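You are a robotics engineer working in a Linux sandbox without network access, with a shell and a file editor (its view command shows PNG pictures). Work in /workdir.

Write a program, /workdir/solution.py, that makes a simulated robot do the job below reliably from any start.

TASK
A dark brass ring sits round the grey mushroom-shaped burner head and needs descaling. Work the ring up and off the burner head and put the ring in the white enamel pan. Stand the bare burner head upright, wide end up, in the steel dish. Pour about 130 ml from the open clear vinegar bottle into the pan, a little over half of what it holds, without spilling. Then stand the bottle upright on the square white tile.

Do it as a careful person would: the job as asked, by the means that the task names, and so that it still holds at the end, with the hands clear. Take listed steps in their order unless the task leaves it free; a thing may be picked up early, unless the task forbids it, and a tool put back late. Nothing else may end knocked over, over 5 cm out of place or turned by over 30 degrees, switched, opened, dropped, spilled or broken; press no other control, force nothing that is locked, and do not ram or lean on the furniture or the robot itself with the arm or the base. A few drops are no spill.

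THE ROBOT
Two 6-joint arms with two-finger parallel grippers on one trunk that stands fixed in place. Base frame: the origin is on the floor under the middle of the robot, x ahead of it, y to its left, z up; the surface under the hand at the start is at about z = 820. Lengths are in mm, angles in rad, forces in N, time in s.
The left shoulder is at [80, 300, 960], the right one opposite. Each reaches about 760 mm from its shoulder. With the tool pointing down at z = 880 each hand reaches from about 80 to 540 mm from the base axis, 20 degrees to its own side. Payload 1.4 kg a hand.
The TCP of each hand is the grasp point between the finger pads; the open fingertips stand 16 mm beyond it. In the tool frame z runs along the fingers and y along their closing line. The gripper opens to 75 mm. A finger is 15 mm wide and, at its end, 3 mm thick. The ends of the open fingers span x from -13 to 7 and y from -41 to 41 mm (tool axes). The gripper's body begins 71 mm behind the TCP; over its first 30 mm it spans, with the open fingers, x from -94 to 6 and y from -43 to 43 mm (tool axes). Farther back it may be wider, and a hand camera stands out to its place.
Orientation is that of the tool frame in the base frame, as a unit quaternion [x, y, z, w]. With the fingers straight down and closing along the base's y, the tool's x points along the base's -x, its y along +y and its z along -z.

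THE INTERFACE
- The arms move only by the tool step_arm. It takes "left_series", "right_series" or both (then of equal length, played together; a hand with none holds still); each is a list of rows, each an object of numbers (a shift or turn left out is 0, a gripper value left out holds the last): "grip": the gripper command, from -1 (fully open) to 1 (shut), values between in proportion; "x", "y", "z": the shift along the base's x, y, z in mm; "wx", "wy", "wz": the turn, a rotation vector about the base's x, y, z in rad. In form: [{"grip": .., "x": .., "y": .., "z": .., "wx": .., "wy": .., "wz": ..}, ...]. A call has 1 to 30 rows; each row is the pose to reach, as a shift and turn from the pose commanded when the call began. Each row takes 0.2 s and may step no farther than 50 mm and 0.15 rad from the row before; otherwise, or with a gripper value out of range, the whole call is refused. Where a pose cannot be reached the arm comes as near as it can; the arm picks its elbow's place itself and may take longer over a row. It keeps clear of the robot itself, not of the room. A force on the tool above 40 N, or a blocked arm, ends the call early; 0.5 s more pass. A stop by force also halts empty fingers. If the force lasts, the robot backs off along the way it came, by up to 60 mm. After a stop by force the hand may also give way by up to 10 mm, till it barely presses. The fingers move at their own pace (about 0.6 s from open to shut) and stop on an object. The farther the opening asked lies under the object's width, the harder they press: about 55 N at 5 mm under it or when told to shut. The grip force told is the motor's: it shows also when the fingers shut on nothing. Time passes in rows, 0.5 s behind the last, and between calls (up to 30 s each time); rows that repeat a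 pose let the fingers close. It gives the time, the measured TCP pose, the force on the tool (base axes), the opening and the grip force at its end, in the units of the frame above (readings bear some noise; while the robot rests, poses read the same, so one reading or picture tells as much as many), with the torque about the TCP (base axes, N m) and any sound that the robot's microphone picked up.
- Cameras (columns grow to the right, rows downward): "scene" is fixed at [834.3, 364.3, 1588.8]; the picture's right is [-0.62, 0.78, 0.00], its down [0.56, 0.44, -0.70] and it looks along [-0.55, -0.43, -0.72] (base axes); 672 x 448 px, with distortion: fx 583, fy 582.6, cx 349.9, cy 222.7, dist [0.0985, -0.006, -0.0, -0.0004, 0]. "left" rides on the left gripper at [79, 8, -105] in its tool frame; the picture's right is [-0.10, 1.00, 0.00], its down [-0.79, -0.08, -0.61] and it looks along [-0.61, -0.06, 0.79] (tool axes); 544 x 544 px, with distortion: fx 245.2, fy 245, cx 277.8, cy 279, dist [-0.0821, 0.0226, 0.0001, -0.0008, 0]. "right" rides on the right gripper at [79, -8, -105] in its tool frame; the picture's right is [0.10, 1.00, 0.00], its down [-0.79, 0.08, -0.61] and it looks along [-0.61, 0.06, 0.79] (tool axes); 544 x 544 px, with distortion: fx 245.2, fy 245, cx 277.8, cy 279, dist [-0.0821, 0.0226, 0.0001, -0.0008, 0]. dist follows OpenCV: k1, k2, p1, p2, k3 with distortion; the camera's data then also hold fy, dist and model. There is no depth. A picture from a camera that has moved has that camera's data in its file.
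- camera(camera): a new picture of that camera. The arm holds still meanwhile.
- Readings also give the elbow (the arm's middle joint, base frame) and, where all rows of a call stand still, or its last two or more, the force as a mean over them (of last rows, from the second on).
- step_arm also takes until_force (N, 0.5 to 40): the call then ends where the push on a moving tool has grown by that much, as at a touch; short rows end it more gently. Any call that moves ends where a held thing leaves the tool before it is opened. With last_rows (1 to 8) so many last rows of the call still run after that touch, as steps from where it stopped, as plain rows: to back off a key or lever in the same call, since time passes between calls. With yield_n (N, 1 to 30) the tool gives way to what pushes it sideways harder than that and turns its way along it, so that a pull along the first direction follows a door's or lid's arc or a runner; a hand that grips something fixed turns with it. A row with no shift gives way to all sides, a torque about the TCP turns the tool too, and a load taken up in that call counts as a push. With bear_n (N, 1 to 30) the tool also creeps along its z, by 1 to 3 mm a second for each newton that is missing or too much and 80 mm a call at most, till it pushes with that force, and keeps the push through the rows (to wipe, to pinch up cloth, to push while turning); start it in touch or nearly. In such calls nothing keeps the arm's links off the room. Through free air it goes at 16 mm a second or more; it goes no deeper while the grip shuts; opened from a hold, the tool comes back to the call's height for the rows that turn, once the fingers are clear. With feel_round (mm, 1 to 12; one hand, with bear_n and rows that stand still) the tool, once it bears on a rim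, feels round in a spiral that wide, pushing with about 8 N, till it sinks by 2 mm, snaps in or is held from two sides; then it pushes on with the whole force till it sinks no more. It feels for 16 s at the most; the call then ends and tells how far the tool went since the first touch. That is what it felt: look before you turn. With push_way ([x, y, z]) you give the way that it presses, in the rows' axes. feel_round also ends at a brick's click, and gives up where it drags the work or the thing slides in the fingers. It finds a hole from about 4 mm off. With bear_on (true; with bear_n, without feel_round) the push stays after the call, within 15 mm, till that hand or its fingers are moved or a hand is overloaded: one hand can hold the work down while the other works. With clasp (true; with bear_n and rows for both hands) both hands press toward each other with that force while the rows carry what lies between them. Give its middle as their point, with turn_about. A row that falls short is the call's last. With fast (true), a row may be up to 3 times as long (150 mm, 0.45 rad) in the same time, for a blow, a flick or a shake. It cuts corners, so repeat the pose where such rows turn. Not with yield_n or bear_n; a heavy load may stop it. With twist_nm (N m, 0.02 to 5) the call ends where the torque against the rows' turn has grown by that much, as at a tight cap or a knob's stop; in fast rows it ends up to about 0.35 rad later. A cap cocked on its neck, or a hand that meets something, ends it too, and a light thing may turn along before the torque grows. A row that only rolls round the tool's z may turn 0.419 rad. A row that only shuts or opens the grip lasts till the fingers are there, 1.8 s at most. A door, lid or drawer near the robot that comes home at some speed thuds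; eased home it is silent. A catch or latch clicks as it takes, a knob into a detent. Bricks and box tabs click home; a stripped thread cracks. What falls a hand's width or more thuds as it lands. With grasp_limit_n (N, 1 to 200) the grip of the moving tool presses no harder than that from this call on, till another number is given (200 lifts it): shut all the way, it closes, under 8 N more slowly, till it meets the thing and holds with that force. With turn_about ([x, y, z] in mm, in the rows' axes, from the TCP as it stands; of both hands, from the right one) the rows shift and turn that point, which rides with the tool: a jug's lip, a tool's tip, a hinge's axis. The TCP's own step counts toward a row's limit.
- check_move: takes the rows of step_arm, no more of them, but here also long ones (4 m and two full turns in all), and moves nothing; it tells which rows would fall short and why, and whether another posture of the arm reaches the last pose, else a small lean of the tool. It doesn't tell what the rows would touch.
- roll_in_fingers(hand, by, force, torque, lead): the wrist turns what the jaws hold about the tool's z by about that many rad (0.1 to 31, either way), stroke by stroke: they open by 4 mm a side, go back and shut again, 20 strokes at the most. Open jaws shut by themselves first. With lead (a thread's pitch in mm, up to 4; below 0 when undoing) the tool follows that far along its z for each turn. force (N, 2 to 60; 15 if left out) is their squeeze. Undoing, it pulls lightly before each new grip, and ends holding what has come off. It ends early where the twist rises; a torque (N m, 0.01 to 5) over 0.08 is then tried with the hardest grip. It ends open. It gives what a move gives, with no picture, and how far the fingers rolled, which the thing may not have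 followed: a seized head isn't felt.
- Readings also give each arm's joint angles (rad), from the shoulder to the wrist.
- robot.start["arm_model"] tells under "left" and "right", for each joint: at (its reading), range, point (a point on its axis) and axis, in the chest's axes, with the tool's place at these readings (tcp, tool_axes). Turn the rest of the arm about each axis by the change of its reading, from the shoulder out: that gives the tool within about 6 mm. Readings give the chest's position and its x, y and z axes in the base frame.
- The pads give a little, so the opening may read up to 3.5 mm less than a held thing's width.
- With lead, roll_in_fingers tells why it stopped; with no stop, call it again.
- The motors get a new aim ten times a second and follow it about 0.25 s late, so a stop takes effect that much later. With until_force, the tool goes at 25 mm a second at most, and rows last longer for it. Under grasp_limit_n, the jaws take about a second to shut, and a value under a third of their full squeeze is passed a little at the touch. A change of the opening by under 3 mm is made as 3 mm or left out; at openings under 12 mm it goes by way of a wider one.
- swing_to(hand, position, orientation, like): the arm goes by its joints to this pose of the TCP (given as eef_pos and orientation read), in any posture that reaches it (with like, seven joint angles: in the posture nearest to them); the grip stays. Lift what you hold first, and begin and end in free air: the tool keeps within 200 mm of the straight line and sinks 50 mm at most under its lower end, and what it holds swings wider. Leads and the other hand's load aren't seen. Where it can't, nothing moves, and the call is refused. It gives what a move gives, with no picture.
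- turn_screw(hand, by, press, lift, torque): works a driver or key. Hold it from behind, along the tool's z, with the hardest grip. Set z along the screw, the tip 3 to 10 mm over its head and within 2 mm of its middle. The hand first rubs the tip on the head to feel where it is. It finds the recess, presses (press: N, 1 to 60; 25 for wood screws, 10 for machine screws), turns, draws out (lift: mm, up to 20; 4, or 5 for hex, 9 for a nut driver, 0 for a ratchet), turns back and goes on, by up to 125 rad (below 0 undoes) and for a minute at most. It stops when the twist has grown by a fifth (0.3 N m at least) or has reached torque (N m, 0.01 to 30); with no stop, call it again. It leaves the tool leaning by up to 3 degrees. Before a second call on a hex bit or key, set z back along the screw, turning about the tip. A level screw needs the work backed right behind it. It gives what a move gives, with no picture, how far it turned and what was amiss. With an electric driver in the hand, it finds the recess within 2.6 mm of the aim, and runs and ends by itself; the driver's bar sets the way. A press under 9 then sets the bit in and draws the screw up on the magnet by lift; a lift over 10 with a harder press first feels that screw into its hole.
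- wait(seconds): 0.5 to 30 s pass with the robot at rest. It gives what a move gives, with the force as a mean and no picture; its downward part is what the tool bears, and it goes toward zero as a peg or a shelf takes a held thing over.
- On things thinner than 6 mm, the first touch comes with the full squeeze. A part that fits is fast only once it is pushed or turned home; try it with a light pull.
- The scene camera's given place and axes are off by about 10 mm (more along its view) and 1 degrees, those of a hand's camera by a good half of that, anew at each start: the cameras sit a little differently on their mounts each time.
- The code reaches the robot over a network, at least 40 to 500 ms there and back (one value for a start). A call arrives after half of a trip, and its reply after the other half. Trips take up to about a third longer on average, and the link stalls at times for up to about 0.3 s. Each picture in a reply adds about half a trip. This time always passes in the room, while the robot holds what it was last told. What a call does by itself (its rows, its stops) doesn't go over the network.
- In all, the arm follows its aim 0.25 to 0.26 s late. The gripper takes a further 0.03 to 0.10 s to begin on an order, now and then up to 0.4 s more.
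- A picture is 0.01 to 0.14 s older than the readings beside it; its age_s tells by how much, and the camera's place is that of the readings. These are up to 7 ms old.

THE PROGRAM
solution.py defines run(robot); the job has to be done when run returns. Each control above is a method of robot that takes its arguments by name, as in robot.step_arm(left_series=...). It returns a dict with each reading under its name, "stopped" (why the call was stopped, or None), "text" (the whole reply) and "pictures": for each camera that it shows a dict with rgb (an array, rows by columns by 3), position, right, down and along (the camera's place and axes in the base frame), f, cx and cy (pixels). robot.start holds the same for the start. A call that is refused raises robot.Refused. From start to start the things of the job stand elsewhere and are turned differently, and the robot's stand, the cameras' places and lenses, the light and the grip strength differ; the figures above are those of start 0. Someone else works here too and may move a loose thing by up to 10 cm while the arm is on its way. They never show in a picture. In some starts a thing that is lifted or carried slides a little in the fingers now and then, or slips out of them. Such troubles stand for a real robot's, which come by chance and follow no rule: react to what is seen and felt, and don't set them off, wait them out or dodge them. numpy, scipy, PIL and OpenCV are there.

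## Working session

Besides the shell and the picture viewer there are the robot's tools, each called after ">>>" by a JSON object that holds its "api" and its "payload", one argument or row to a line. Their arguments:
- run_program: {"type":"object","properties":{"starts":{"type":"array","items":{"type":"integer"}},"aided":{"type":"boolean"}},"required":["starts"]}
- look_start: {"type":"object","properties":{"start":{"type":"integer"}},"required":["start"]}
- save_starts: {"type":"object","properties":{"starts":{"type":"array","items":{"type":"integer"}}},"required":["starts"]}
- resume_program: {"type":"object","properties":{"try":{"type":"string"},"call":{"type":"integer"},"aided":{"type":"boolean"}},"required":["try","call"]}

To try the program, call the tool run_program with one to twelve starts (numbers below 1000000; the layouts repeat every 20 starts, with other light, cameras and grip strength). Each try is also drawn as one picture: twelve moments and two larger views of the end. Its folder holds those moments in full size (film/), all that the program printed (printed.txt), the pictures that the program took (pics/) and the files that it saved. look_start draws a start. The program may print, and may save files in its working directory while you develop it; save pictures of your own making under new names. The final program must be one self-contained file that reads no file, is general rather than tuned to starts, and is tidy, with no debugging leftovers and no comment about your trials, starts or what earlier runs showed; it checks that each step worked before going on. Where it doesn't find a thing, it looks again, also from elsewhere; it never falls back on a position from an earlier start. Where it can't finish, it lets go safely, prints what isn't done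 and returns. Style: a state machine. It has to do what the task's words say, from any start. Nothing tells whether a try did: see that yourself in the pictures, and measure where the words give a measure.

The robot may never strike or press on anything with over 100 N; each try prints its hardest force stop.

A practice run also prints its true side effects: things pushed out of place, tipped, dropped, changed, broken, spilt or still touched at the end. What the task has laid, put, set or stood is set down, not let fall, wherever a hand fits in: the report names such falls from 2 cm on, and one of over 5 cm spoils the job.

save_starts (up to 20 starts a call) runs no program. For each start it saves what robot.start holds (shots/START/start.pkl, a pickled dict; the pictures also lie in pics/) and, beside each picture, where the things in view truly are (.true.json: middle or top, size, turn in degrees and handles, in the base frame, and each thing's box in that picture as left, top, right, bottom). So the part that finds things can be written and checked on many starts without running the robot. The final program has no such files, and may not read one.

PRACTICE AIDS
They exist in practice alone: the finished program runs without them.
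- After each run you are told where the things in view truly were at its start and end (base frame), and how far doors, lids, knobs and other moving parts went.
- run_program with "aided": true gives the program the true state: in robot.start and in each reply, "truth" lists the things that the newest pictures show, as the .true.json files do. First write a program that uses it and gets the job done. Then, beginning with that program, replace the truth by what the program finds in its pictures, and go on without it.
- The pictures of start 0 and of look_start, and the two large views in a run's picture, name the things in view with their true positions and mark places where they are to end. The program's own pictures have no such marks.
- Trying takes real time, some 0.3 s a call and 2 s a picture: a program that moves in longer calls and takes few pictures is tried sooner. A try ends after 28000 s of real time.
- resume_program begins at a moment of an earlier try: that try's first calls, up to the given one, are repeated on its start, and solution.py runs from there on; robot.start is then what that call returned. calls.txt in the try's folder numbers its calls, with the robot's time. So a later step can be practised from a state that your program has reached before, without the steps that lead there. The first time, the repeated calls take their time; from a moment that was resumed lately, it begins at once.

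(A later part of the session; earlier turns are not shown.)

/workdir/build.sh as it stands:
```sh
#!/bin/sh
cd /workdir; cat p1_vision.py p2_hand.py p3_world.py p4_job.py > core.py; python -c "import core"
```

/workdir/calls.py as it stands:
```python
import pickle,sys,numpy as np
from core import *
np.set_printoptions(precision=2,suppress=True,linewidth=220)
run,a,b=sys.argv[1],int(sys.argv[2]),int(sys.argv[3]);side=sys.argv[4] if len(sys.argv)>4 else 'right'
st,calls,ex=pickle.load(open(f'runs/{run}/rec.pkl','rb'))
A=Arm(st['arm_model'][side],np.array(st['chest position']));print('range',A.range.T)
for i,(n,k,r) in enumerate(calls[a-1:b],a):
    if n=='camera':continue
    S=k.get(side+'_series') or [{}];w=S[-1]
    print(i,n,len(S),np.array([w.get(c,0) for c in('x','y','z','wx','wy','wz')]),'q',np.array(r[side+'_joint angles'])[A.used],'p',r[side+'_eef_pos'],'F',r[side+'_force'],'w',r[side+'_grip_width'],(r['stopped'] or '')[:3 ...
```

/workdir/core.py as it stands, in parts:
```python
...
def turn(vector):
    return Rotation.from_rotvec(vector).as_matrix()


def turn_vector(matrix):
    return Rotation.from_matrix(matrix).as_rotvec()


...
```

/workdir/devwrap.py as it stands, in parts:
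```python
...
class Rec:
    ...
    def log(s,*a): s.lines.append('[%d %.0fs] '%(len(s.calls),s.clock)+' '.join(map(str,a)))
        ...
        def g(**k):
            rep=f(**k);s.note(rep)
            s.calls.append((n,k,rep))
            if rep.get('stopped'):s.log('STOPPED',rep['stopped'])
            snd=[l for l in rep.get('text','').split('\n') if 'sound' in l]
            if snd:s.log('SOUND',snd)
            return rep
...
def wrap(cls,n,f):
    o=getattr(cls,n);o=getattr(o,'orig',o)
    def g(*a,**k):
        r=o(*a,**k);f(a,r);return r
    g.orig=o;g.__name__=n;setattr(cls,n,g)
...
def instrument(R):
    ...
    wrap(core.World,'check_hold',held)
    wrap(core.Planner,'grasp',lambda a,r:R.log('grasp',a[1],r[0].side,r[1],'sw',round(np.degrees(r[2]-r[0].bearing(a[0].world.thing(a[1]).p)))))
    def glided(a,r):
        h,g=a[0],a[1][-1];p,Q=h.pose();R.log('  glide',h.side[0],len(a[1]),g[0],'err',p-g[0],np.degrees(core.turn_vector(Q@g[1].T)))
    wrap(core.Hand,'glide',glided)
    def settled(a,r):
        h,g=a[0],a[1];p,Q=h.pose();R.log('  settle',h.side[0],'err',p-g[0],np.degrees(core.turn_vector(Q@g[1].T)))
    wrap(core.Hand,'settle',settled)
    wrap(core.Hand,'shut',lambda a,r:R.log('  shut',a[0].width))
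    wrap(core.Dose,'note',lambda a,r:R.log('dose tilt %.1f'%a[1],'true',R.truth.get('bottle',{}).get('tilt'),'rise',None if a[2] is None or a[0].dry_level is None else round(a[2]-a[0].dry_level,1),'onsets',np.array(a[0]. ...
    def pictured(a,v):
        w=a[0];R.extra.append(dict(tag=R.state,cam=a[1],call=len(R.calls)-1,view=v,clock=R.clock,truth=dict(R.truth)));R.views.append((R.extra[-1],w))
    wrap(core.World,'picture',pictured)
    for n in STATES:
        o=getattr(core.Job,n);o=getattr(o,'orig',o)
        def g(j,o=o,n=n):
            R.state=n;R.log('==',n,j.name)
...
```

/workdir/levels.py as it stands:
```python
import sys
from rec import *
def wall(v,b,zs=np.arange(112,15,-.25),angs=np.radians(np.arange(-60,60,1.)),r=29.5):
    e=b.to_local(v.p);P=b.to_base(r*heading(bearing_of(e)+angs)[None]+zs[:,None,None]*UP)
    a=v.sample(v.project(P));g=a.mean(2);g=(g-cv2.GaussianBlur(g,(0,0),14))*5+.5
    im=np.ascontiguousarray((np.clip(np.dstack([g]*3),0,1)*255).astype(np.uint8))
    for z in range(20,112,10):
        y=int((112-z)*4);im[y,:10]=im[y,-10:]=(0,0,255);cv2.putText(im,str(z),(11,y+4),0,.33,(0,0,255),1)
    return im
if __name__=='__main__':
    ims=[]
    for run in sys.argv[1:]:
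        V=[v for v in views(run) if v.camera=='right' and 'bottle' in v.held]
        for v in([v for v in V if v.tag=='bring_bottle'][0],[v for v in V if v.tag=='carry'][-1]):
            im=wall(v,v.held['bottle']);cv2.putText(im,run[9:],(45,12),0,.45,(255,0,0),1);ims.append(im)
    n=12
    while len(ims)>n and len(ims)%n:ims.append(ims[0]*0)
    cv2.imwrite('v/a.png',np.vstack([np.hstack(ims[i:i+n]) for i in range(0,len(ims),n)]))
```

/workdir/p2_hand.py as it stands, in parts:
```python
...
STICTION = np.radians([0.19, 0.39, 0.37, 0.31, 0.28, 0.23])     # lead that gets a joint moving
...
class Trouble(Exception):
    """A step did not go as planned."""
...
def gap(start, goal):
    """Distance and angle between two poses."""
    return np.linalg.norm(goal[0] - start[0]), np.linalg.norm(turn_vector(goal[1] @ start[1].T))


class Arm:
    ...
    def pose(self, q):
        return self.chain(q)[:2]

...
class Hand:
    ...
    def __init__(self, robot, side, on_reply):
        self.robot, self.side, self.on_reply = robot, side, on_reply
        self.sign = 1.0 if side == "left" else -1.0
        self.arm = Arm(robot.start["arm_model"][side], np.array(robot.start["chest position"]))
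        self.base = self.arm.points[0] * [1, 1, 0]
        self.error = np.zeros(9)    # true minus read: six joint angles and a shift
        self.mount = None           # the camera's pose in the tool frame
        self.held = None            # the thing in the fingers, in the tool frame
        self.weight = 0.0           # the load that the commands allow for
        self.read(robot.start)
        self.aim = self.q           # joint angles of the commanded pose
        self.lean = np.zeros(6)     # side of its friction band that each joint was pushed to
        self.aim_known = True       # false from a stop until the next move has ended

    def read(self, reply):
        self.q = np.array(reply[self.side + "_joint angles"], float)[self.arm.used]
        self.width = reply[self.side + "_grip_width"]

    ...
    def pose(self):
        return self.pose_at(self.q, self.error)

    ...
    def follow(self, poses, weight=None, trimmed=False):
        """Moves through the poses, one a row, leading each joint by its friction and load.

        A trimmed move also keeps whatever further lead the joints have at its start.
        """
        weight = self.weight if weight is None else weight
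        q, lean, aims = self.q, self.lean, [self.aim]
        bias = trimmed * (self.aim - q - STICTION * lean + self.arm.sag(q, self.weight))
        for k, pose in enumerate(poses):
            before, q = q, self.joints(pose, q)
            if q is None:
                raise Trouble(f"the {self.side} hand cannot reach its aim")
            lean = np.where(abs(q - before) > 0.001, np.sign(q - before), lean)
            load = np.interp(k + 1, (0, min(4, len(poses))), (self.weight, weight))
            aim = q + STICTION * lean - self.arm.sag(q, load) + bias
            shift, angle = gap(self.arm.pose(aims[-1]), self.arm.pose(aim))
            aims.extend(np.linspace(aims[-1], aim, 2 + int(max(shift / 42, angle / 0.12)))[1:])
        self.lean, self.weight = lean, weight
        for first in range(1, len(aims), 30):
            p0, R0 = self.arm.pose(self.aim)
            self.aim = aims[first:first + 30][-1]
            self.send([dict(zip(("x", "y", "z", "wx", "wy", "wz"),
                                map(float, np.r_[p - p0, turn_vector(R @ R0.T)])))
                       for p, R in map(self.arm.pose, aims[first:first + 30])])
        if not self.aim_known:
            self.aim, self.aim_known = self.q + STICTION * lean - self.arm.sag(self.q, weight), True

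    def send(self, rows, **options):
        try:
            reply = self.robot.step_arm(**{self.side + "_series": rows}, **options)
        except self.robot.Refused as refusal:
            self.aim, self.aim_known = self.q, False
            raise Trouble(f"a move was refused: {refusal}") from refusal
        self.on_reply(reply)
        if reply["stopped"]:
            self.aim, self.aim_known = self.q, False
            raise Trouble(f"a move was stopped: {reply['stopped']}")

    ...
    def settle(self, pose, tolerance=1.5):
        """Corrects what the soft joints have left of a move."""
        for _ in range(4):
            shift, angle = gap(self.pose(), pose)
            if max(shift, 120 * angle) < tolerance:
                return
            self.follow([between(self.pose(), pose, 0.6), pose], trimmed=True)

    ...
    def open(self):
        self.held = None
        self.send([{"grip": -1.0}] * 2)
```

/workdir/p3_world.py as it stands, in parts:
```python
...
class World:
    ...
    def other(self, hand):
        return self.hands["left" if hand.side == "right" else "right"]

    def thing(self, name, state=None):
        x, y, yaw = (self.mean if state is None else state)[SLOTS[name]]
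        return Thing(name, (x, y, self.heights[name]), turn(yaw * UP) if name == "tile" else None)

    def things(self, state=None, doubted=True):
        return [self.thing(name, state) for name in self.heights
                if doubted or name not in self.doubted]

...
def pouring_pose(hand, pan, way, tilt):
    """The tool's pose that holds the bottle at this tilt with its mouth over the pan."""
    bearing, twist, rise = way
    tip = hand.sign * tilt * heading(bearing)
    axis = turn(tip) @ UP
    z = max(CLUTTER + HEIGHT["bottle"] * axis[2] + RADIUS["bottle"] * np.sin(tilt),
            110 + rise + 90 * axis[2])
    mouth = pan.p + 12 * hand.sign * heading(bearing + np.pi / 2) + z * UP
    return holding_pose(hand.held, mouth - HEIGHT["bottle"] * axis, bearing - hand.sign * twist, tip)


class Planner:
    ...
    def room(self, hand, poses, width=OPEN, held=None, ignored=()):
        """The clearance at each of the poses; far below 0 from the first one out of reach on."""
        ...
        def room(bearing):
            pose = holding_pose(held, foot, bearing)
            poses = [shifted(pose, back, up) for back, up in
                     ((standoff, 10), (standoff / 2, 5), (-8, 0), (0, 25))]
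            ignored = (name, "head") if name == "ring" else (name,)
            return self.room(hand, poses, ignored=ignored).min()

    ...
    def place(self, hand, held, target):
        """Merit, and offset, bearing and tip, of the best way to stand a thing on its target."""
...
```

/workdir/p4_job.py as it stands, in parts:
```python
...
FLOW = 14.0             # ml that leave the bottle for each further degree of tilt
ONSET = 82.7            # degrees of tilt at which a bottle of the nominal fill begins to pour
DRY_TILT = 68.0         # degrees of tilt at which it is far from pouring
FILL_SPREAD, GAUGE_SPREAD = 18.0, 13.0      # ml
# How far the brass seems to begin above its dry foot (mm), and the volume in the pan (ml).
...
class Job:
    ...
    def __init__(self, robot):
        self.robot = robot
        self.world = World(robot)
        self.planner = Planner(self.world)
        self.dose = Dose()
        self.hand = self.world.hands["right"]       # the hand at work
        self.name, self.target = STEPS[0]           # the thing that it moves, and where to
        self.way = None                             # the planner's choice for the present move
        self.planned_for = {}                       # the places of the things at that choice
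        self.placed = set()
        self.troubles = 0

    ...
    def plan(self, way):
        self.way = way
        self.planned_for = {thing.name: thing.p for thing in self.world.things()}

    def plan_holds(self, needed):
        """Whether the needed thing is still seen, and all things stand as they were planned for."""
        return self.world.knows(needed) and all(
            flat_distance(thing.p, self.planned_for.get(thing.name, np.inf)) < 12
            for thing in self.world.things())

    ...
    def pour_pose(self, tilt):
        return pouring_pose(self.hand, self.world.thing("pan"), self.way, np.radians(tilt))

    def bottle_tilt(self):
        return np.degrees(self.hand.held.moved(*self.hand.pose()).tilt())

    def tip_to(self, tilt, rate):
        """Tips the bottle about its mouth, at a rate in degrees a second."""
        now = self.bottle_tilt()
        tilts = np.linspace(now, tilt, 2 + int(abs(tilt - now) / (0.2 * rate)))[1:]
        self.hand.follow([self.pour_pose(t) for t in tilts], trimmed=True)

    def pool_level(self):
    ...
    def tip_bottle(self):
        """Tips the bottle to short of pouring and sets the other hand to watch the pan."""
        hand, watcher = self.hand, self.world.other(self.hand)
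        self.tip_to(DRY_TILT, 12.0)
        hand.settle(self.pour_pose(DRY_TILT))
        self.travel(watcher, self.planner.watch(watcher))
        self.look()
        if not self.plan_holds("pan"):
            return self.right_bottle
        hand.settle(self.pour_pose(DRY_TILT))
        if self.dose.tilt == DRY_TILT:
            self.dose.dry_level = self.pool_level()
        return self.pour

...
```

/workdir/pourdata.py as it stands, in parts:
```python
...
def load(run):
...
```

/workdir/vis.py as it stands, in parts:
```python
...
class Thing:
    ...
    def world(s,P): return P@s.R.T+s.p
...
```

View /workdir/v/a.png

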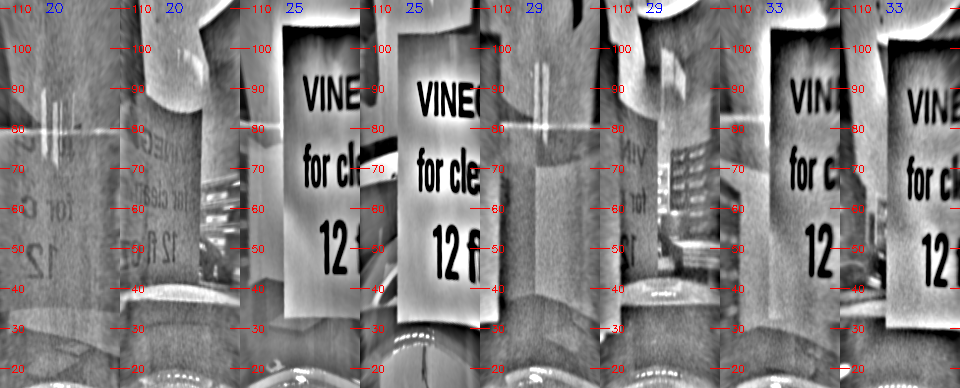

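```bash
cd /workdir; python3 - <<'EOF'
s=open('p2_hand.py').read()
s=s.replace('''        self.aim_known = True       # false from a stop until the next move has ended
''','')
s=s.replace('''        if not self.aim_known:
            self.aim, self.aim_known = self.q + STICTION * lean - self.arm.sag(self.q, weight), True
''','')
s=s.replace('''            p0, R0 = self.arm.pose(self.aim)
            self.aim = aims[first:first + 30][-1]
            self.send([dict(zip(("x", "y", "z", "wx", "wy", "wz"),
                                map(float, np.r_[p - p0, turn_vector(R @ R0.T)])))
                       for p, R in map(self.arm.pose, aims[first:first + 30])])
''','''            p0, R0 = self.arm.pose(self.aim)
            self.send([dict(zip(("x", "y", "z", "wx", "wy", "wz"),
                                map(float, np.r_[p - p0, turn_vector(R @ R0.T)])))
                       for p, R in map(self.arm.pose, aims[first:first + 30])])
            self.aim = aims[first:first + 30][-1]
''')
s=s.replace('''            self.aim, self.aim_known = self.q, False
            raise Trouble(f"a move was refused''','''            raise Trouble(f"a move was refused''')
s=s.replace('''            self.aim, self.aim_known = self.q, False
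            raise Trouble(f"a move was stopped: {reply['stopped']}")''','''            # The command is now where the arm stopped, and a load has drawn the arm below that.
            sag = self.arm.sag(self.q, self.weight if self.width > 10 else 0.0)
            self.lean = np.clip(sag / STICTION, -1, 1)
            self.aim = self.q + STICTION * self.lean - sag
            raise Trouble(reply["stopped"])''')
open('p2_hand.py','w').write(s)
s=open('p3_world.py').read()
s=s.replace("110 + rise + 90 * axis[2])","112 + rise + 125 * axis[2])")
open('p3_world.py','w').write(s)
s=open('p4_job.py').read()
s=s.replace('''        """Tips the bottle about its mouth, at a rate in degrees a second."""
        now = self.bottle_tilt()
        tilts = np.linspace(now, tilt, 2 + int(abs(tilt - now) / (0.2 * rate)))[1:]
        self.hand.follow([self.pour_pose(t) for t in tilts], trimmed=True)
''','''        """Tips the bottle at a rate in degrees a second; a long turn also corrects its place."""
        now, (p, R) = self.bottle_tilt(), self.hand.pose()
        planned = self.pour_pose(now)
        shift, twist = p - planned[0], turn_vector(R @ planned[1].T)
        poses = []
        for next_tilt in np.linspace(now, tilt, 2 + int(abs(tilt - now) / (0.2 * rate)))[1:]:
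            p, R = self.pour_pose(next_tilt)
            kept = np.interp(abs(next_tilt - now), (8.0, 30.0), (1.0, 0.0))
            poses.append((p + kept * shift, turn(kept * twist) @ R))
        self.hand.follow(poses, trimmed=True)
''')
s=s.replace('''        hand, watcher = self.hand, self.world.other(self.hand)
        self.tip_to(DRY_TILT, 12.0)
        hand.settle(self.pour_pose(DRY_TILT))
''','''        watcher = self.world.other(self.hand)
        self.tip_to(DRY_TILT, 12.0)
''')
s=s.replace('''        hand.settle(self.pour_pose(DRY_TILT))
        if self.dose''','''        if self.dose''')
s=s.replace("ONSET = 82.7","ONSET = 83.3").replace("FILL_SPREAD, GAUGE_SPREAD = 18.0, 13.0","FILL_SPREAD, GAUGE_SPREAD = 20.0, 12.0")
s=s.replace('''        self.planned_for = {thing.name: thing.p for thing in self.world.things()}
''','''        self.planned_for = {thing.name: thing.p for thing in self.world.things()}
        self.planned_hold = self.hand.held
''')
s=s.replace('''        """Whether the needed thing is still seen, and all things stand as they were planned for."""
''','''        """Whether the needed thing is still seen, and all things are as they were planned for."""
        held, before = self.hand.held, self.planned_hold
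        if held and (np.linalg.norm(held.p - before.p) > 8 or held.R[:, 2] @ before.R[:, 2] < 0.997):
            return False
''')
s=s.replace('''        self.placed = set()
''','''        self.planned_hold = None                    # and how the held one lay in the fingers
        self.placed = set()
''')
open('p4_job.py','w').write(s)
s=open('devwrap.py').read()
s=s.replace('''    wrap(core.Hand,'shut',''','''    def tipped(a,r):
        j=a[0];p,Q=j.hand.pose();g=j.pour_pose(j.bottle_tilt());R.log('  tip %.1f -> %.1f'%(a[1],j.bottle_tilt()),'err',p-g[0],np.degrees(core.turn_vector(Q@g[1].T)),'lead %.0f'%core.gap(j.hand.arm.pose(j.hand.aim),j.hand.arm.pose(j.hand.q))[0],'room %.0f'%j.planner.room(j.hand,[(p,Q)],j.hand.width,j.hand.held)[0])
    wrap(core.Job,'tip_to',tipped)
    wrap(core.Hand,'shut',''')
open('devwrap.py','w').write(s)
EOF
./build.sh; python3 -c "import core,devwrap"
```

```text
(no output)
```

>>> {"api": "run_program", "payload": {
  "starts": [25,21,22,23,24,26,27,28],
  "aided": true
}}

```text
start 25: the program ran to its end; ended at 567 s after 281 calls; force stops 0; side effects: stove burner tipped; picture: runs/009_start25/film.png
truly, at the start (base frame, mm): brass collar middle [550.0, 0.0, 837.0], turned -90.0 degrees; enamel soaking pan middle [680.0, 10.0, 848.0], turned -90.0 degrees; stove burner head middle [550.0, 0.0, 845.0], turned -90.0 degrees; steel parts dish middle [558.0, 209.0, 841.0], turned -107.0 degrees; vinegar bottle middle [579.0, -163.0, 907.0], turned 75.0 degrees; glue drip tile middle [466.0, -130.0, 823.0], turned 4.0 degrees; vice screw bar middle [393.0, 480.0, 866.0], turned to 0.0 degrees (shut 0.0, open 200.0); vice jaw middle [468.0, 480.0, 890.0], slid to 0.0 (shut 0.0, open 80.0); vinegar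 bottle cap middle [610.0, -250.0, 827.0], turned -90.0 degrees; half-inch spanner middle [792.0, 170.0, 823.0], turned 1.0 degrees; three-eighths spanner middle [792.0, 120.0, 823.0], turned -6.0 degrees
truly, at the end (base frame, mm): brass collar middle [683.0, 8.0, 841.0], turned -82.0 degrees; enamel soaking pan middle [680.0, 10.0, 848.0], turned -90.0 degrees; stove burner head middle [495.0, 132.0, 843.0], turned -40.0 degrees; steel parts dish middle [558.0, 209.0, 841.0], turned -107.0 degrees; vinegar bottle middle [579.0, -163.0, 907.0], turned 75.0 degrees; glue drip tile middle [466.0, -130.0, 823.0], turned 4.0 degrees; vinegar bottle cap middle [610.0, -250.0, 827.0], turned -90.0 degrees; vice screw bar middle [393.0, 480.0, 866.0], turned to 0.0 degrees (shut 0.0, open 200.0); vice jaw middle [468.0, 480.0, 890.0], slid to 0.0 (shut 0.0, open 80.0)
truly, parts that move: vice screw bar turns from 0 (shut) to 200 (open) degrees: 0 at the start, 0 to 0 on the way, 0 at the end; vice jaw slides from 0 (shut) to 80 (open) mm: 0 at the start, 0 to 0 on the way, 0 at the end; generator jam nut turns from 0 (shut) to 1440 (open) degrees: 0 at the start, 0 to 0 on the way, 0 at the end; left mantle holder turns from 0 (shut) to 8 (open) degrees: 0 at the start, 0 to 0 on the way, 0 at the end; fuel valve wheel turns from 0 (shut) to 180 (open) degrees: 0 at the start, 0 to 0 on the way, 0 at the end; lantern bail turns from 0 (shut) to 160 (open) degrees: -0 at the start, -0 to -0 on the way, -0 at the end
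lift: stopped in row 11 (left hand): the held thing left the tool; the commanded pose is now the measured one
survey: the head is not to be seen
survey: the head is not to be seen
survey: the head is not to be seen
survey: the head is not to be seen
survey: the head is not to be seen
survey: the head is not to be seen
survey: the head is not to be seen
survey: the head is not to be seen
survey: the head is not to be seen
survey: the head is not to be seen
Not done, or not seen to be: the head at the dish.
Not done, or not seen to be: the bottle at the tile.
Not done: the pouring.
About 0 ml have been poured.

start 21: the program ran to its end; ended at 240 s after 155 calls; force stops 0; side effects: none; picture: runs/009_start21/film.png
truly, at the start (base frame, mm): brass collar middle [500.0, 0.0, 837.0], turned -90.0 degrees; enamel soaking pan middle [630.0, 10.0, 848.0], turned -90.0 degrees; stove burner head middle [500.0, 0.0, 845.0], turned -90.0 degrees; steel parts dish middle [564.0, 201.0, 841.0], turned 173.0 degrees; vinegar bottle middle [571.0, -153.0, 907.0], turned 160.0 degrees; glue drip tile middle [453.0, -113.0, 823.0], turned 99.0 degrees; vice jaw middle [418.0, 480.0, 890.0], slid to 0.0 (shut 0.0, open 80.0); vinegar bottle cap middle [560.0, -250.0, 827.0], turned -90.0 degrees; vice screw bar middle [343.0, 480.0, 866.0], turned to 0.0 degrees (shut 0.0, open 200.0); filler cap middle [713.0, -353.0, 968.0], turned -90.0 degrees; half-inch spanner middle [742.0, 170.0, 823.0], turned 1.0 degrees; three-eighths spanner middle [742.0, 120.0, 823.0], turned -6.0 degrees; pressure lantern middle [790.0, -350.0, 1052.0], turned -90.0 degrees; plywood work stand middle [800.0, -369.0, 852.0], turned -84.0 degrees; looped generator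 tube middle [780.0, -354.0, 1069.0], turned -90.0 degrees; lantern bail middle [820.0, -392.0, 1003.0], turned to -0.0 degrees (shut 0.0, open 160.0)
truly, at the end (base frame, mm): brass collar middle [629.0, 13.0, 841.0], turned -102.0 degrees; enamel soaking pan middle [630.0, 10.0, 848.0], turned -90.0 degrees; stove burner head middle [562.0, 202.0, 859.0], turned -133.0 degrees; steel parts dish middle [564.0, 201.0, 841.0], turned 173.0 degrees; vinegar bottle middle [453.0, -113.0, 913.0], turned 170.0 degrees; glue drip tile middle [453.0, -113.0, 823.0], turned 99.0 degrees; vinegar bottle cap middle [560.0, -250.0, 827.0], turned -90.0 degrees; vice jaw middle [418.0, 480.0, 890.0], slid to 0.0 (shut 0.0, open 80.0); vice screw bar middle [343.0, 480.0, 866.0], turned to 0.0 degrees (shut 0.0, open 200.0); filler cap middle [713.0, -353.0, 968.0], turned -90.0 degrees; looped generator tube middle [780.0, -354.0, 1069.0], turned -90.0 degrees
truly, parts that move: vice jaw slides from 0 (shut) to 80 (open) mm: 0 at the start, 0 to 0 on the way, 0 at the end; vice screw bar turns from 0 (shut) to 200 (open) degrees: 0 at the start, 0 to 0 on the way, 0 at the end; lantern bail turns from 0 (shut) to 160 (open) degrees: -0 at the start, -0 to -0 on the way, -0 at the end; generator jam nut turns from 0 (shut) to 1440 (open) degrees: 0 at the start, 0 to 0 on the way, 0 at the end; left mantle holder turns from 0 (shut) to 8 (open) degrees: 0 at the start, 0 to 0 on the way, 0 at the end
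About 126 ml have been poured.

start 22: the program ran to its end; ended at 206 s after 147 calls; force stops 0; side effects: none; picture: runs/009_start22/film.png
truly, at the start (base frame, mm): brass collar middle [500.0, 0.0, 837.0], turned -90.0 degrees; enamel soaking pan middle [630.0, 10.0, 848.0], turned -90.0 degrees; stove burner head middle [500.0, 0.0, 845.0], turned -90.0 degrees; steel parts dish middle [505.0, 202.0, 841.0], turned -160.0 degrees; vinegar bottle middle [582.0, -169.0, 907.0], turned -93.0 degrees; glue drip tile middle [473.0, -273.0, 823.0], turned 113.0 degrees; vinegar bottle cap middle [560.0, -250.0, 827.0], turned -90.0 degrees; vice jaw middle [418.0, 480.0, 890.0], slid to 0.0 (shut 0.0, open 80.0); vice screw bar middle [343.0, 480.0, 866.0], turned to 0.0 degrees (shut 0.0, open 200.0); filler cap middle [713.0, -353.0, 968.0], turned -90.0 degrees; half-inch spanner middle [742.0, 170.0, 823.0], turned 1.0 degrees; three-eighths spanner middle [742.0, 120.0, 823.0], turned -6.0 degrees; pressure lantern middle [790.0, -350.0, 1052.0], turned -90.0 degrees; plywood work stand middle [800.0, -369.0, 852.0], turned -84.0 degrees; lantern bail middle [820.0, -392.0, 1003.0], turned to -0.0 degrees (shut 0.0, open 160.0); hard foam pad middle [830.0, -128.0, 840.0], turned -90.0 degrees
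truly, at the end (base frame, mm): brass collar middle [632.0, 12.0, 841.0], turned -102.0 degrees; enamel soaking pan middle [630.0, 10.0, 848.0], turned -90.0 degrees; stove burner head middle [511.0, 202.0, 859.0], turned -90.0 degrees; steel parts dish middle [505.0, 202.0, 841.0], turned -160.0 degrees; vinegar bottle middle [476.0, -273.0, 913.0], turned -103.0 degrees; glue drip tile middle [473.0, -273.0, 823.0], turned 113.0 degrees; vinegar bottle cap middle [560.0, -250.0, 827.0], turned -90.0 degrees; vice jaw middle [418.0, 480.0, 890.0], slid to 0.0 (shut 0.0, open 80.0); vice screw bar middle [343.0, 480.0, 866.0], turned to 0.0 degrees (shut 0.0, open 200.0); filler cap middle [713.0, -353.0, 968.0], turned -90.0 degrees; looped generator tube middle [780.0, -354.0, 1069.0], turned -90.0 degrees; lantern mantle middle [801.0, -326.0, 1089.0], turned -90.0 degrees; generator jam nut middle [792.0, -356.0, 1023.0], turned to 0.0 degrees (shut 0.0, open 1440.0); half-inch spanner middle [742.0, 170.0, 823.0], turned 1.0 degrees
truly, parts that move: vice jaw slides from 0 (shut) to 80 (open) mm: 0 at the start, 0 to 0 on the way, 0 at the end; vice screw bar turns from 0 (shut) to 200 (open) degrees: 0 at the start, 0 to 0 on the way, 0 at the end; lantern bail turns from 0 (shut) to 160 (open) degrees: -0 at the start, -0 to -0 on the way, -0 at the end; generator jam nut turns from 0 (shut) to 1440 (open) degrees: 0 at the start, 0 to 0 on the way, 0 at the end; fuel valve wheel turns from 0 (shut) to 180 (open) degrees: 0 at the start, 0 to 0 on the way, 0 at the end
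About 137 ml have been poured.

start 23: the program ran to its end; ended at 472 s after 282 calls; force stops 0; side effects: stove burner tipped; picture: runs/009_start23/film.png
truly, at the start (base frame, mm): brass collar middle [550.0, 0.0, 837.0], turned -90.0 degrees; enamel soaking pan middle [680.0, 10.0, 848.0], turned -90.0 degrees; stove burner head middle [550.0, 0.0, 845.0], turned -90.0 degrees; steel parts dish middle [494.0, 136.0, 841.0], turned 10.0 degrees; vinegar bottle middle [580.0, -161.0, 907.0], turned -160.0 degrees; glue drip tile middle [468.0, -185.0, 823.0], turned 103.0 degrees; vice screw bar middle [393.0, 480.0, 866.0], turned to 0.0 degrees (shut 0.0, open 200.0); vice jaw middle [468.0, 480.0, 890.0], slid to 0.0 (shut 0.0, open 80.0); vinegar bottle cap middle [610.0, -250.0, 827.0], turned -90.0 degrees; half-inch spanner middle [792.0, 170.0, 823.0], turned 1.0 degrees; three-eighths spanner middle [792.0, 120.0, 823.0], turned -6.0 degrees
truly, at the end (base frame, mm): brass collar middle [673.0, 6.0, 841.0], turned -94.0 degrees; enamel soaking pan middle [680.0, 10.0, 848.0], turned -90.0 degrees; stove burner head middle [470.0, 142.0, 857.0], turned -142.0 degrees; steel parts dish middle [494.0, 136.0, 841.0], turned 10.0 degrees; vinegar bottle middle [580.0, -161.0, 907.0], turned -160.0 degrees; glue drip tile middle [468.0, -185.0, 823.0], turned 103.0 degrees; vice screw bar middle [393.0, 480.0, 866.0], turned to 0.0 degrees (shut 0.0, open 200.0); vice jaw middle [468.0, 480.0, 890.0], slid to 0.0 (shut 0.0, open 80.0); vinegar bottle cap middle [610.0, -250.0, 827.0], turned -90.0 degrees
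truly, parts that move: vice screw bar turns from 0 (shut) to 200 (open) degrees: 0 at the start, 0 to 0 on the way, 0 at the end; vice jaw slides from 0 (shut) to 80 (open) mm: 0 at the start, 0 to 0 on the way, 0 at the end; generator jam nut turns from 0 (shut) to 1440 (open) degrees: 0 at the start, 0 to 0 on the way, 0 at the end; left mantle holder turns from 0 (shut) to 8 (open) degrees: 0 at the start, 0 to 0 on the way, 0 at the end; fuel valve wheel turns from 0 (shut) to 180 (open) degrees: 0 at the start, 0 to 0 on the way, 0 at the end; lantern bail turns from 0 (shut) to 160 (open) degrees: -0 at the start, -0 to -0 on the way, -0 at the end
carry: stopped in row 10 (right hand): the held thing left the tool; the commanded pose is now the measured one
survey: the head is not to be seen
survey: the head is not to be seen
survey: the head is not to be seen
survey: the head is not to be seen
survey: the head is not to be seen
survey: the head is not to be seen
survey: the head is not to be seen
survey: the head is not to be seen
survey: the head is not to be seen
survey: the head is not to be seen
Not done, or not seen to be: the head at the dish.
Not done, or not seen to be: the bottle at the tile.
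Not done: the pouring.
About 0 ml have been poured.

start 24: the program ran to its end; ended at 267 s after 155 calls; force stops 0; side effects: none; picture: runs/009_start24/film.png
truly, at the start (base frame, mm): brass collar middle [550.0, 0.0, 837.0], turned -90.0 degrees; enamel soaking pan middle [680.0, 10.0, 848.0], turned -90.0 degrees; stove burner head middle [550.0, 0.0, 845.0], turned -90.0 degrees; steel parts dish middle [616.0, 201.0, 841.0], turned 3.0 degrees; vinegar bottle middle [641.0, -172.0, 907.0], turned -151.0 degrees; glue drip tile middle [498.0, -222.0, 823.0], turned -43.0 degrees; vice screw bar middle [393.0, 480.0, 866.0], turned to 0.0 degrees (shut 0.0, open 200.0); vice jaw middle [468.0, 480.0, 890.0], slid to 0.0 (shut 0.0, open 80.0); vinegar bottle cap middle [610.0, -250.0, 827.0], turned -90.0 degrees; filler cap middle [763.0, -353.0, 968.0], turned -90.0 degrees; half-inch spanner middle [792.0, 170.0, 823.0], turned 1.0 degrees; three-eighths spanner middle [792.0, 120.0, 823.0], turned -6.0 degrees
truly, at the end (base frame, mm): brass collar middle [669.0, 14.0, 841.0], turned -96.0 degrees; enamel soaking pan middle [679.0, 10.0, 848.0], turned -90.0 degrees; stove burner head middle [615.0, 201.0, 859.0], turned -90.0 degrees; steel parts dish middle [616.0, 201.0, 841.0], turned 3.0 degrees; vinegar bottle middle [502.0, -222.0, 913.0], turned -148.0 degrees; glue drip tile middle [498.0, -222.0, 823.0], turned -43.0 degrees; vice screw bar middle [393.0, 480.0, 866.0], turned to 0.0 degrees (shut 0.0, open 200.0); vice jaw middle [468.0, 480.0, 890.0], slid to 0.0 (shut 0.0, open 80.0); vinegar bottle cap middle [610.0, -250.0, 827.0], turned -90.0 degrees; filler cap middle [763.0, -353.0, 968.0], turned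 -90.0 degrees
truly, parts that move: vice screw bar turns from 0 (shut) to 200 (open) degrees: 0 at the start, 0 to 0 on the way, 0 at the end; vice jaw slides from 0 (shut) to 80 (open) mm: 0 at the start, 0 to 0 on the way, 0 at the end; generator jam nut turns from 0 (shut) to 1440 (open) degrees: 0 at the start, 0 to 0 on the way, 0 at the end; left mantle holder turns from 0 (shut) to 8 (open) degrees: 0 at the start, 0 to 0 on the way, 0 at the end
About 135 ml have been poured.

start 26: the program ran to its end; ended at 230 s after 156 calls; force stops 0; side effects: none; picture: runs/009_start26/film.png
truly, at the start (base frame, mm): brass collar middle [500.0, 50.0, 837.0], turned -90.0 degrees; enamel soaking pan middle [630.0, 60.0, 848.0], turned -90.0 degrees; stove burner head middle [500.0, 50.0, 845.0], turned -90.0 degrees; steel parts dish middle [530.0, 220.0, 841.0], turned -90.0 degrees; vinegar bottle middle [580.0, -111.0, 907.0], turned 6.0 degrees; glue drip tile middle [421.0, -173.0, 823.0], turned -138.0 degrees; vice jaw middle [418.0, 530.0, 890.0], slid to 0.0 (shut 0.0, open 80.0); filler cap middle [713.0, -303.0, 968.0], turned -90.0 degrees; half-inch spanner middle [742.0, 220.0, 823.0], turned 1.0 degrees; three-eighths spanner middle [742.0, 170.0, 823.0], turned -6.0 degrees; plywood work stand middle [800.0, -319.0, 852.0], turned -84.0 degrees; pressure lantern middle [790.0, -300.0, 1052.0], turned -90.0 degrees; generator jam nut middle [792.0, -306.0, 1023.0], turned to 0.0 degrees (shut 0.0, open 1440.0); looped generator tube middle [780.0, -304.0, 1069.0], turned -90.0 degrees; brass hand pump middle [680.0, -630.0, 830.0], turned 90.0 degrees; lantern bail middle [820.0, -342.0, 1003.0], turned to -0.0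 degrees (shut 0.0, open 160.0)
truly, at the end (base frame, mm): brass collar middle [631.0, 59.0, 841.0], turned -94.0 degrees; enamel soaking pan middle [630.0, 60.0, 848.0], turned -90.0 degrees; stove burner head middle [528.0, 221.0, 859.0], turned -92.0 degrees; steel parts dish middle [530.0, 220.0, 841.0], turned -90.0 degrees; vinegar bottle middle [423.0, -173.0, 913.0], turned -2.0 degrees; glue drip tile middle [421.0, -173.0, 823.0], turned -138.0 degrees; vinegar bottle cap middle [560.0, -200.0, 827.0], turned -90.0 degrees; vice jaw middle [418.0, 530.0, 890.0], slid to 0.0 (shut 0.0, open 80.0); vice screw bar middle [343.0, 530.0, 866.0], turned to 0.0 degrees (shut 0.0, open 200.0); filler cap middle [713.0, -303.0, 968.0], turned -90.0 degrees; looped generator tube middle [780.0, -304.0, 1069.0], turned -90.0 degrees; generator jam nut middle [792.0, -306.0, 1023.0], turned to 0.0 degrees (shut 0.0, open 1440.0); lantern mantle middle [801.0, -276.0, 1089.0], turned -90.0 degrees; half-inch spanner middle [742.0, 220.0, 823.0], turned 1.0 degrees
truly, parts that move: vice jaw slides from 0 (shut) to 80 (open) mm: 0 at the start, 0 to 0 on the way, 0 at the end; generator jam nut turns from 0 (shut) to 1440 (open) degrees: 0 at the start, 0 to 0 on the way, 0 at the end; lantern bail turns from 0 (shut) to 160 (open) degrees: -0 at the start, -0 to -0 on the way, -0 at the end; left mantle holder turns from 0 (shut) to 8 (open) degrees: 0 at the start, 0 to 0 on the way, 0 at the end; fuel valve wheel turns from 0 (shut) to 180 (open) degrees: 0 at the start, 0 to 0 on the way, 0 at the end; vice screw bar turns from 0 (shut) to 200 (open) degrees: 0 at the start, 0 to 0 on the way, 0 at the end
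About 132 ml have been poured.

start 27: the program ran to its end; ended at 209 s after 150 calls; force stops 0; side effects: none; picture: runs/009_start27/film.png
truly, at the start (base frame, mm): brass collar middle [450.0, -50.0, 837.0], turned -90.0 degrees; enamel soaking pan middle [580.0, -40.0, 848.0], turned -90.0 degrees; stove burner head middle [450.0, -50.0, 845.0], turned -90.0 degrees; steel parts dish middle [389.0, 85.0, 841.0], turned 79.0 degrees; vinegar bottle middle [537.0, -213.0, 907.0], turned 71.0 degrees; glue drip tile middle [411.0, -289.0, 823.0], turned 55.0 degrees; vinegar bottle cap middle [510.0, -300.0, 827.0], turned -90.0 degrees; vice jaw middle [368.0, 430.0, 890.0], slid to 0.0 (shut 0.0, open 80.0); half-inch spanner middle [692.0, 120.0, 823.0], turned 1.0 degrees; filler cap middle [663.0, -403.0, 968.0], turned -90.0 degrees; three-eighths spanner middle [692.0, 70.0, 823.0], turned -6.0 degrees; steel stove plate middle [850.0, 280.0, 824.0], turned -96.0 degrees; pressure lantern middle [740.0, -400.0, 1052.0], turned -90.0 degrees; plywood work stand middle [750.0, -419.0, 852.0], turned -84.0 degrees; hard foam pad middle [780.0, -178.0, 840.0], turned -90.0 degrees; looped generator tube middle [730.0, -404.0, 1069.0], turned -90.0 degrees
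truly, at the end (base frame, mm): brass collar middle [581.0, -42.0, 841.0], turned -85.0 degrees; enamel soaking pan middle [580.0, -40.0, 848.0], turned -90.0 degrees; stove burner head middle [388.0, 91.0, 859.0], turned -62.0 degrees; steel parts dish middle [389.0, 85.0, 841.0], turned 79.0 degrees; vinegar bottle middle [420.0, -288.0, 913.0], turned 52.0 degrees; glue drip tile middle [411.0, -289.0, 823.0], turned 55.0 degrees; vice jaw middle [368.0, 430.0, 890.0], slid to 0.0 (shut 0.0, open 80.0); vinegar bottle cap middle [510.0, -300.0, 827.0], turned -90.0 degrees; filler cap middle [663.0, -403.0, 968.0], turned -90.0 degrees; half-inch spanner middle [692.0, 120.0, 823.0], turned 1.0 degrees; looped generator tube middle [730.0, -404.0, 1069.0], turned -90.0 degrees; lantern mantle middle [751.0, -376.0, 1089.0], turned -90.0 degrees; left mantle holder middle [751.0, -378.0, 1112.0], turned to 0.0 degrees (shut 0.0, open 8.0); three-eighths spanner middle [692.0, 70.0, 823.0], turned -6.0 degrees; generator jam nut middle [742.0, -406.0, 1023.0], turned to 0.0 degrees (shut 0.0, open 1440.0); lantern mantle middle [751.0, -419.0, 1088.0], turned -90.0 degrees
truly, parts that move: vice jaw slides from 0 (shut) to 80 (open) mm: 0 at the start, 0 to 0 on the way, 0 at the end; fuel valve wheel turns from 0 (shut) to 180 (open) degrees: 0 at the start, 0 to 0 on the way, 0 at the end; left mantle holder turns from 0 (shut) to 8 (open) degrees: 0 at the start, 0 to 0 on the way, 0 at the end; generator jam nut turns from 0 (shut) to 1440 (open) degrees: 0 at the start, 0 to 0 on the way, 0 at the end; vice screw bar turns from 0 (shut) to 200 (open) degrees: 0 at the start, 0 to 0 on the way, 0 at the end; lantern bail turns from 0 (shut) to 160 (open) degrees: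 -0 at the start, -0 to -0 on the way, -0 at the end
About 135 ml have been poured.

start 28: the program ran to its end; ended at 211 s after 147 calls; force stops 0; side effects: none; picture: runs/009_start28/film.png
truly, at the start (base frame, mm): brass collar middle [550.0, -50.0, 837.0], turned -90.0 degrees; enamel soaking pan middle [680.0, -40.0, 848.0], turned -90.0 degrees; stove burner head middle [550.0, -50.0, 845.0], turned -90.0 degrees; steel parts dish middle [592.0, 137.0, 841.0], turned -180.0 degrees; vinegar bottle middle [620.0, -203.0, 907.0], turned -31.0 degrees; glue drip tile middle [506.0, -244.0, 823.0], turned -68.0 degrees; vice screw bar middle [393.0, 430.0, 866.0], turned to 0.0 degrees (shut 0.0, open 200.0); vice jaw middle [468.0, 430.0, 890.0], slid to 0.0 (shut 0.0, open 80.0); vinegar bottle cap middle [610.0, -300.0, 827.0], turned -90.0 degrees; filler cap middle [763.0, -403.0, 968.0], turned -90.0 degrees
truly, at the end (base frame, mm): brass collar middle [681.0, -42.0, 841.0], turned -94.0 degrees; enamel soaking pan middle [680.0, -40.0, 848.0], turned -90.0 degrees; stove burner head middle [598.0, 137.0, 859.0], turned -93.0 degrees; steel parts dish middle [592.0, 137.0, 841.0], turned -180.0 degrees; vinegar bottle middle [512.0, -245.0, 913.0], turned -34.0 degrees; glue drip tile middle [506.0, -244.0, 823.0], turned -68.0 degrees; vice screw bar middle [393.0, 430.0, 866.0], turned to 0.0 degrees (shut 0.0, open 200.0); vice jaw middle [468.0, 430.0, 890.0], slid to 0.0 (shut 0.0, open 80.0); vinegar bottle cap middle [610.0, -300.0, 827.0], turned -90.0 degrees; filler cap middle [763.0, -403.0, 968.0], turned -90.0 degrees
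truly, parts that move: vice screw bar turns from 0 (shut) to 200 (open) degrees: 0 at the start, 0 to 0 on the way, 0 at the end; vice jaw slides from 0 (shut) to 80 (open) mm: 0 at the start, 0 to 0 on the way, 0 at the end; generator jam nut turns from 0 (shut) to 1440 (open) degrees: 0 at the start, 0 to 0 on the way, 0 at the end; left mantle holder turns from 0 (shut) to 8 (open) degrees: 0 at the start, 0 to 0 on the way, 0 at the end
About 128 ml have been poured.
```

```bash
cd /workdir; for s in 25 23; do echo "#### $s"; awk '/== take head/{f=1} f' runs/009_start$s/log.txt | cut -c1-200 | head -22; done; python3 - <<'EOF'
import pickle
for s in (25,23):
    st,calls,ex=pickle.load(open(f'/workdir/runs/009_start{s}/rec.pkl','rb'))
    for i,(n,k,r) in enumerate(calls,1):
        if r.get('stopped'):
            print(i,r['text'][-520:]);print([t for t in r.get('truth',[]) if 'head' in t['name']])
    print([t for t in calls[-1][2]['truth'] if 'head' in t['name']])
EOF
```

```text
#### 25
[49 96s] == take head
[53 102s]   settle l err [-0.1  1.1 -2. ] [ 0.5  0.2 -0.1]
[54 105s]   glide l 1 [547.7  -8.8 865.1] err [-0.3  0.8  3.2] [-0.1 -0.  -0. ]
[58 110s]   settle l err [-1.5  0.1 -1.1] [ 0.3  0.5 -0.3]
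[59 112s]   shut 47.1
[59 112s] == lift head
[60 116s] STOPPED stopped in row 11 (left hand): the held thing left the tool; the commanded pose is now the measured one
[60 116s] TROUBLE stopped in row 11 (left hand): the held thing left the tool; the commanded pose is now the measured one
[60 116s] == recover head
[62 120s]   glide l 1 [537.2  -9.2 993.3] err [-2.   2.1 -8.7] [0.8 1.3 0.1]
[62 120s] == survey head
[63 124s]   glide l 1 [ 369.1  217.3 1060. ] err [-2.8  3.  -4.6] [ 0.6  0.5 -0.1]
[66 124s] look srl pan +0-13 86:10/71:10/70:10 | tile -3-8 92:9/93:10/92:10 | dish +5-11 87:10/64:10/82:10 | bottle -3-12 36:10/63:10/55:9 | ring +0-13 79:10/90:6/89:6 | head? +56-144 -1:8/-6:9/-3:9
[67 130s]   glide l 1 [ 413.2  112.3 1070. ] err [-2.4  3.5 -5.4] [ 0.5  1.  -0. ]
[68 132s]   glide r 1 [ 413.2 -112.1 1070. ] err [-3.9 -0.1 -0.2] [ 0.1 -0.5 -0.2]
[71 132s] look srl pan +0-13 87:10/79:10/75:10 | tile -3-8 92:9/94:5/94:10 | dish +5-11 87:10/70:10/87:10 | bottle -4-11 35:10/52:10/53:10 | ring +0-13 79:10/91:6/91:6 | head? +56-144 0:8/-6:9/-2:9
[72 140s]   glide l 1 [ 480.   300.1 1060. ] err [-3.6  2.2 -5.5] [0.4 0.9 0. ]
[73 143s]   glide r 1 [ 480.  -299.9 1060. ] err [-1.7 -0.1 -1.2] [ 0.1 -0.6  0.3]
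[76 143s] look srl pan -0-13 86:10/77:7/77:10 | tile -4-8 92:9/93:4/- | dish +5-11 87:10/-/87:10 | bottle -4-12 35:10/63:10/- | ring -0-13 79:10/91:5/89:6 | head? +56-144 -1:8/-2:9/1:9
[77 151s]   glide l 1 [ 345.8  135.1 1080. ] err [-4.9  1.  -4.4] [ 0.9  0.3 -0.2]
[78 155s]   glide r 1 [ 345.8 -134.9 1080. ] err [-2.1 -1.6 -0.1] [ 0.5 -0.1 -0.3]
[81 155s] look srl pan -1-13 87:10/76:10/72:10 | tile -5-7 92:9/93:9/92:10 | dish +4-11 87:10/63:10/87:7 | bottle -5-11 37:10/52:10/51:10 | ring -1-13 79:10/91:6/90:6 | head? +56-144 -2:8/-8:9/-1:9
#### 23
[49 80s] == take head
[53 85s]   settle r err [-0.5  0.4 -0.8] [-0.1  0.  -0. ]
[54 87s]   glide r 1 [547.7  -4.8 865.1] err [ 0.7 -0.4  2.7] [ 0.2 -0.5 -0.6]
[55 88s]   settle r err [-0.7  0.1  0.6] [0.  0.1 0.4]
[56 90s]   shut 47.5
[56 90s] == lift head
[57 93s]   glide r 1 [547.5  -5.  935.1] err [ -2.   -0.7 -10. ] [-0.5  1.   0.1]
[60 93s] look slr pan -0-5 86:10/71:8/70:6 | tile +0-4 91:10/91:10/- | dish +1-5 77:6/83:10/84:6 | bottle +1-4 40:10/62:6/65:3 | ring -1-4 66:10/92:5/91:2
[60 93s] hold head w 47.5 p [27.4  0.2 35.2] axis 52.4 -0.3 tilt 0.7 sup 0.43 err [-1.3 -5.4  1.4] true tilt 1
[60 93s] == choose head
[60 93s] == carry head
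[61 98s] STOPPED stopped in row 10 (right hand): the held thing left the tool; the commanded pose is now the measured one
[61 98s] TROUBLE stopped in row 10 (right hand): the held thing left the tool; the commanded pose is now the measured one
[61 98s] == recover head
[63 102s]   glide r 1 [ 491.2  127.9 1001.8] err [-0.6 -2.1 -6.4] [-0.8  0.7  0. ]
[63 102s] == survey head
[64 106s]   glide r 1 [ 369.  -217.1 1060. ] err [-1.2 -1.1 -2.1] [-0.2  0.6  0.1]
[67 106s] look slr pan -0-5 86:10/70:10/76:10 | tile +1-4 91:10/91:10/93:10 | dish +0-5 79:10/78:10/73:10 | bottle +1-4 38:10/63:7/65:10 | ring -0-4 66:10/92:5/90:5 | head? +30-4 -5:8/-7:9/7:9
[68 111s]   glide l 1 [ 413.1  112.3 1070. ] err [-2.5  1.5 -3.4] [0.3 0.6 0.4]
[69 113s]   glide r 1 [ 413.1 -112.1 1070. ] err [-1.  -1.7 -1.3] [-0.2  0.5  0.3]
[72 113s] look slr pan +0-5 87:10/77:10/78:10 | tile +1-4 91:10/93:10/94:4 | dish +1-5 80:10/85:8/83:10 | bottle +1-4 39:10/57:10/57:10 | ring +0-5 65:10/92:6/91:5 | head? +30-4 -8:8/2:8/4:9
[73 119s]   glide l 1 [ 479.9  300.1 1060. ] err [-2.   1.8 -3. ] [-0.3  0.6  0.3]
60 ntation: [-0.226, 0.908, 0.081, 0.344]
right_force: [0.2, 0.2, -0.4]
right_torque: [-0.01, 0.0, 0.01]
right_grip_width: 75.0
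right_grasp_force: 0.0
right_joint angles: [0.234, -0.218, 0.0, 1.777, 0.874, 1.414, -0.195]
right_elbow: [24.0, -309.1, 1218.0]
left joints allow a turn about the tool's z of: [2.443, -1.745]
chest position: [-0.0, 0.1, 959.9]
chest axes: [[1.0, 0.0, 0.0], [0.0, 1.0, 0.0], [0.0, 0.0, 1.0]]
stopped in row 11 (left hand): the held thing left the tool; the commanded pose is now the measured one
[{'name': 'stove burner head', 'centre': [531.0, 100.0, 843.0], 'size': [48.0, 48.0, 50.0], 'yaw': 0.0, 'tilt': 84, 'foot_top_z': [814.0, 872.0]}]
[{'name': 'stove burner head', 'centre': [495.0, 132.0, 843.0], 'size': [48.0, 48.0, 50.0], 'yaw': -40.0, 'tilt': 84, 'foot_top_z': [806.0, 879.0]}]
61 rientation: [-0.33, 0.868, 0.172, 0.33]
right_force: [8.8, 6.9, 1.9]
right_torque: [-0.04, 0.07, 0.09]
right_grip_width: 11.5
right_grasp_force: 0.0
right_joint angles: [0.771, 0.951, 0.0, 0.735, 0.695, 1.52, 0.065]
right_elbow: [228.0, -135.9, 1112.9]
right joints allow a turn about the tool's z of: [1.92, -2.094]
chest position: [-0.1, 0.1, 959.9]
chest axes: [[1.0, 0.0, 0.0], [0.0, 1.0, 0.0], [0.0, 0.0, 1.0]]
stopped in row 10 (right hand): the held thing left the tool; the commanded pose is now the measured one
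[{'name': 'stove burner head', 'centre': [470.0, 142.0, 857.0], 'size': [48.0, 48.0, 50.0], 'yaw': -142.0, 'tilt': 84, 'foot_top_z': [821.0, 892.0]}]
[{'name': 'stove burner head', 'centre': [470.0, 142.0, 857.0], 'size': [48.0, 48.0, 50.0], 'yaw': -142.0, 'tilt': 84, 'foot_top_z': [821.0, 892.0]}]
```

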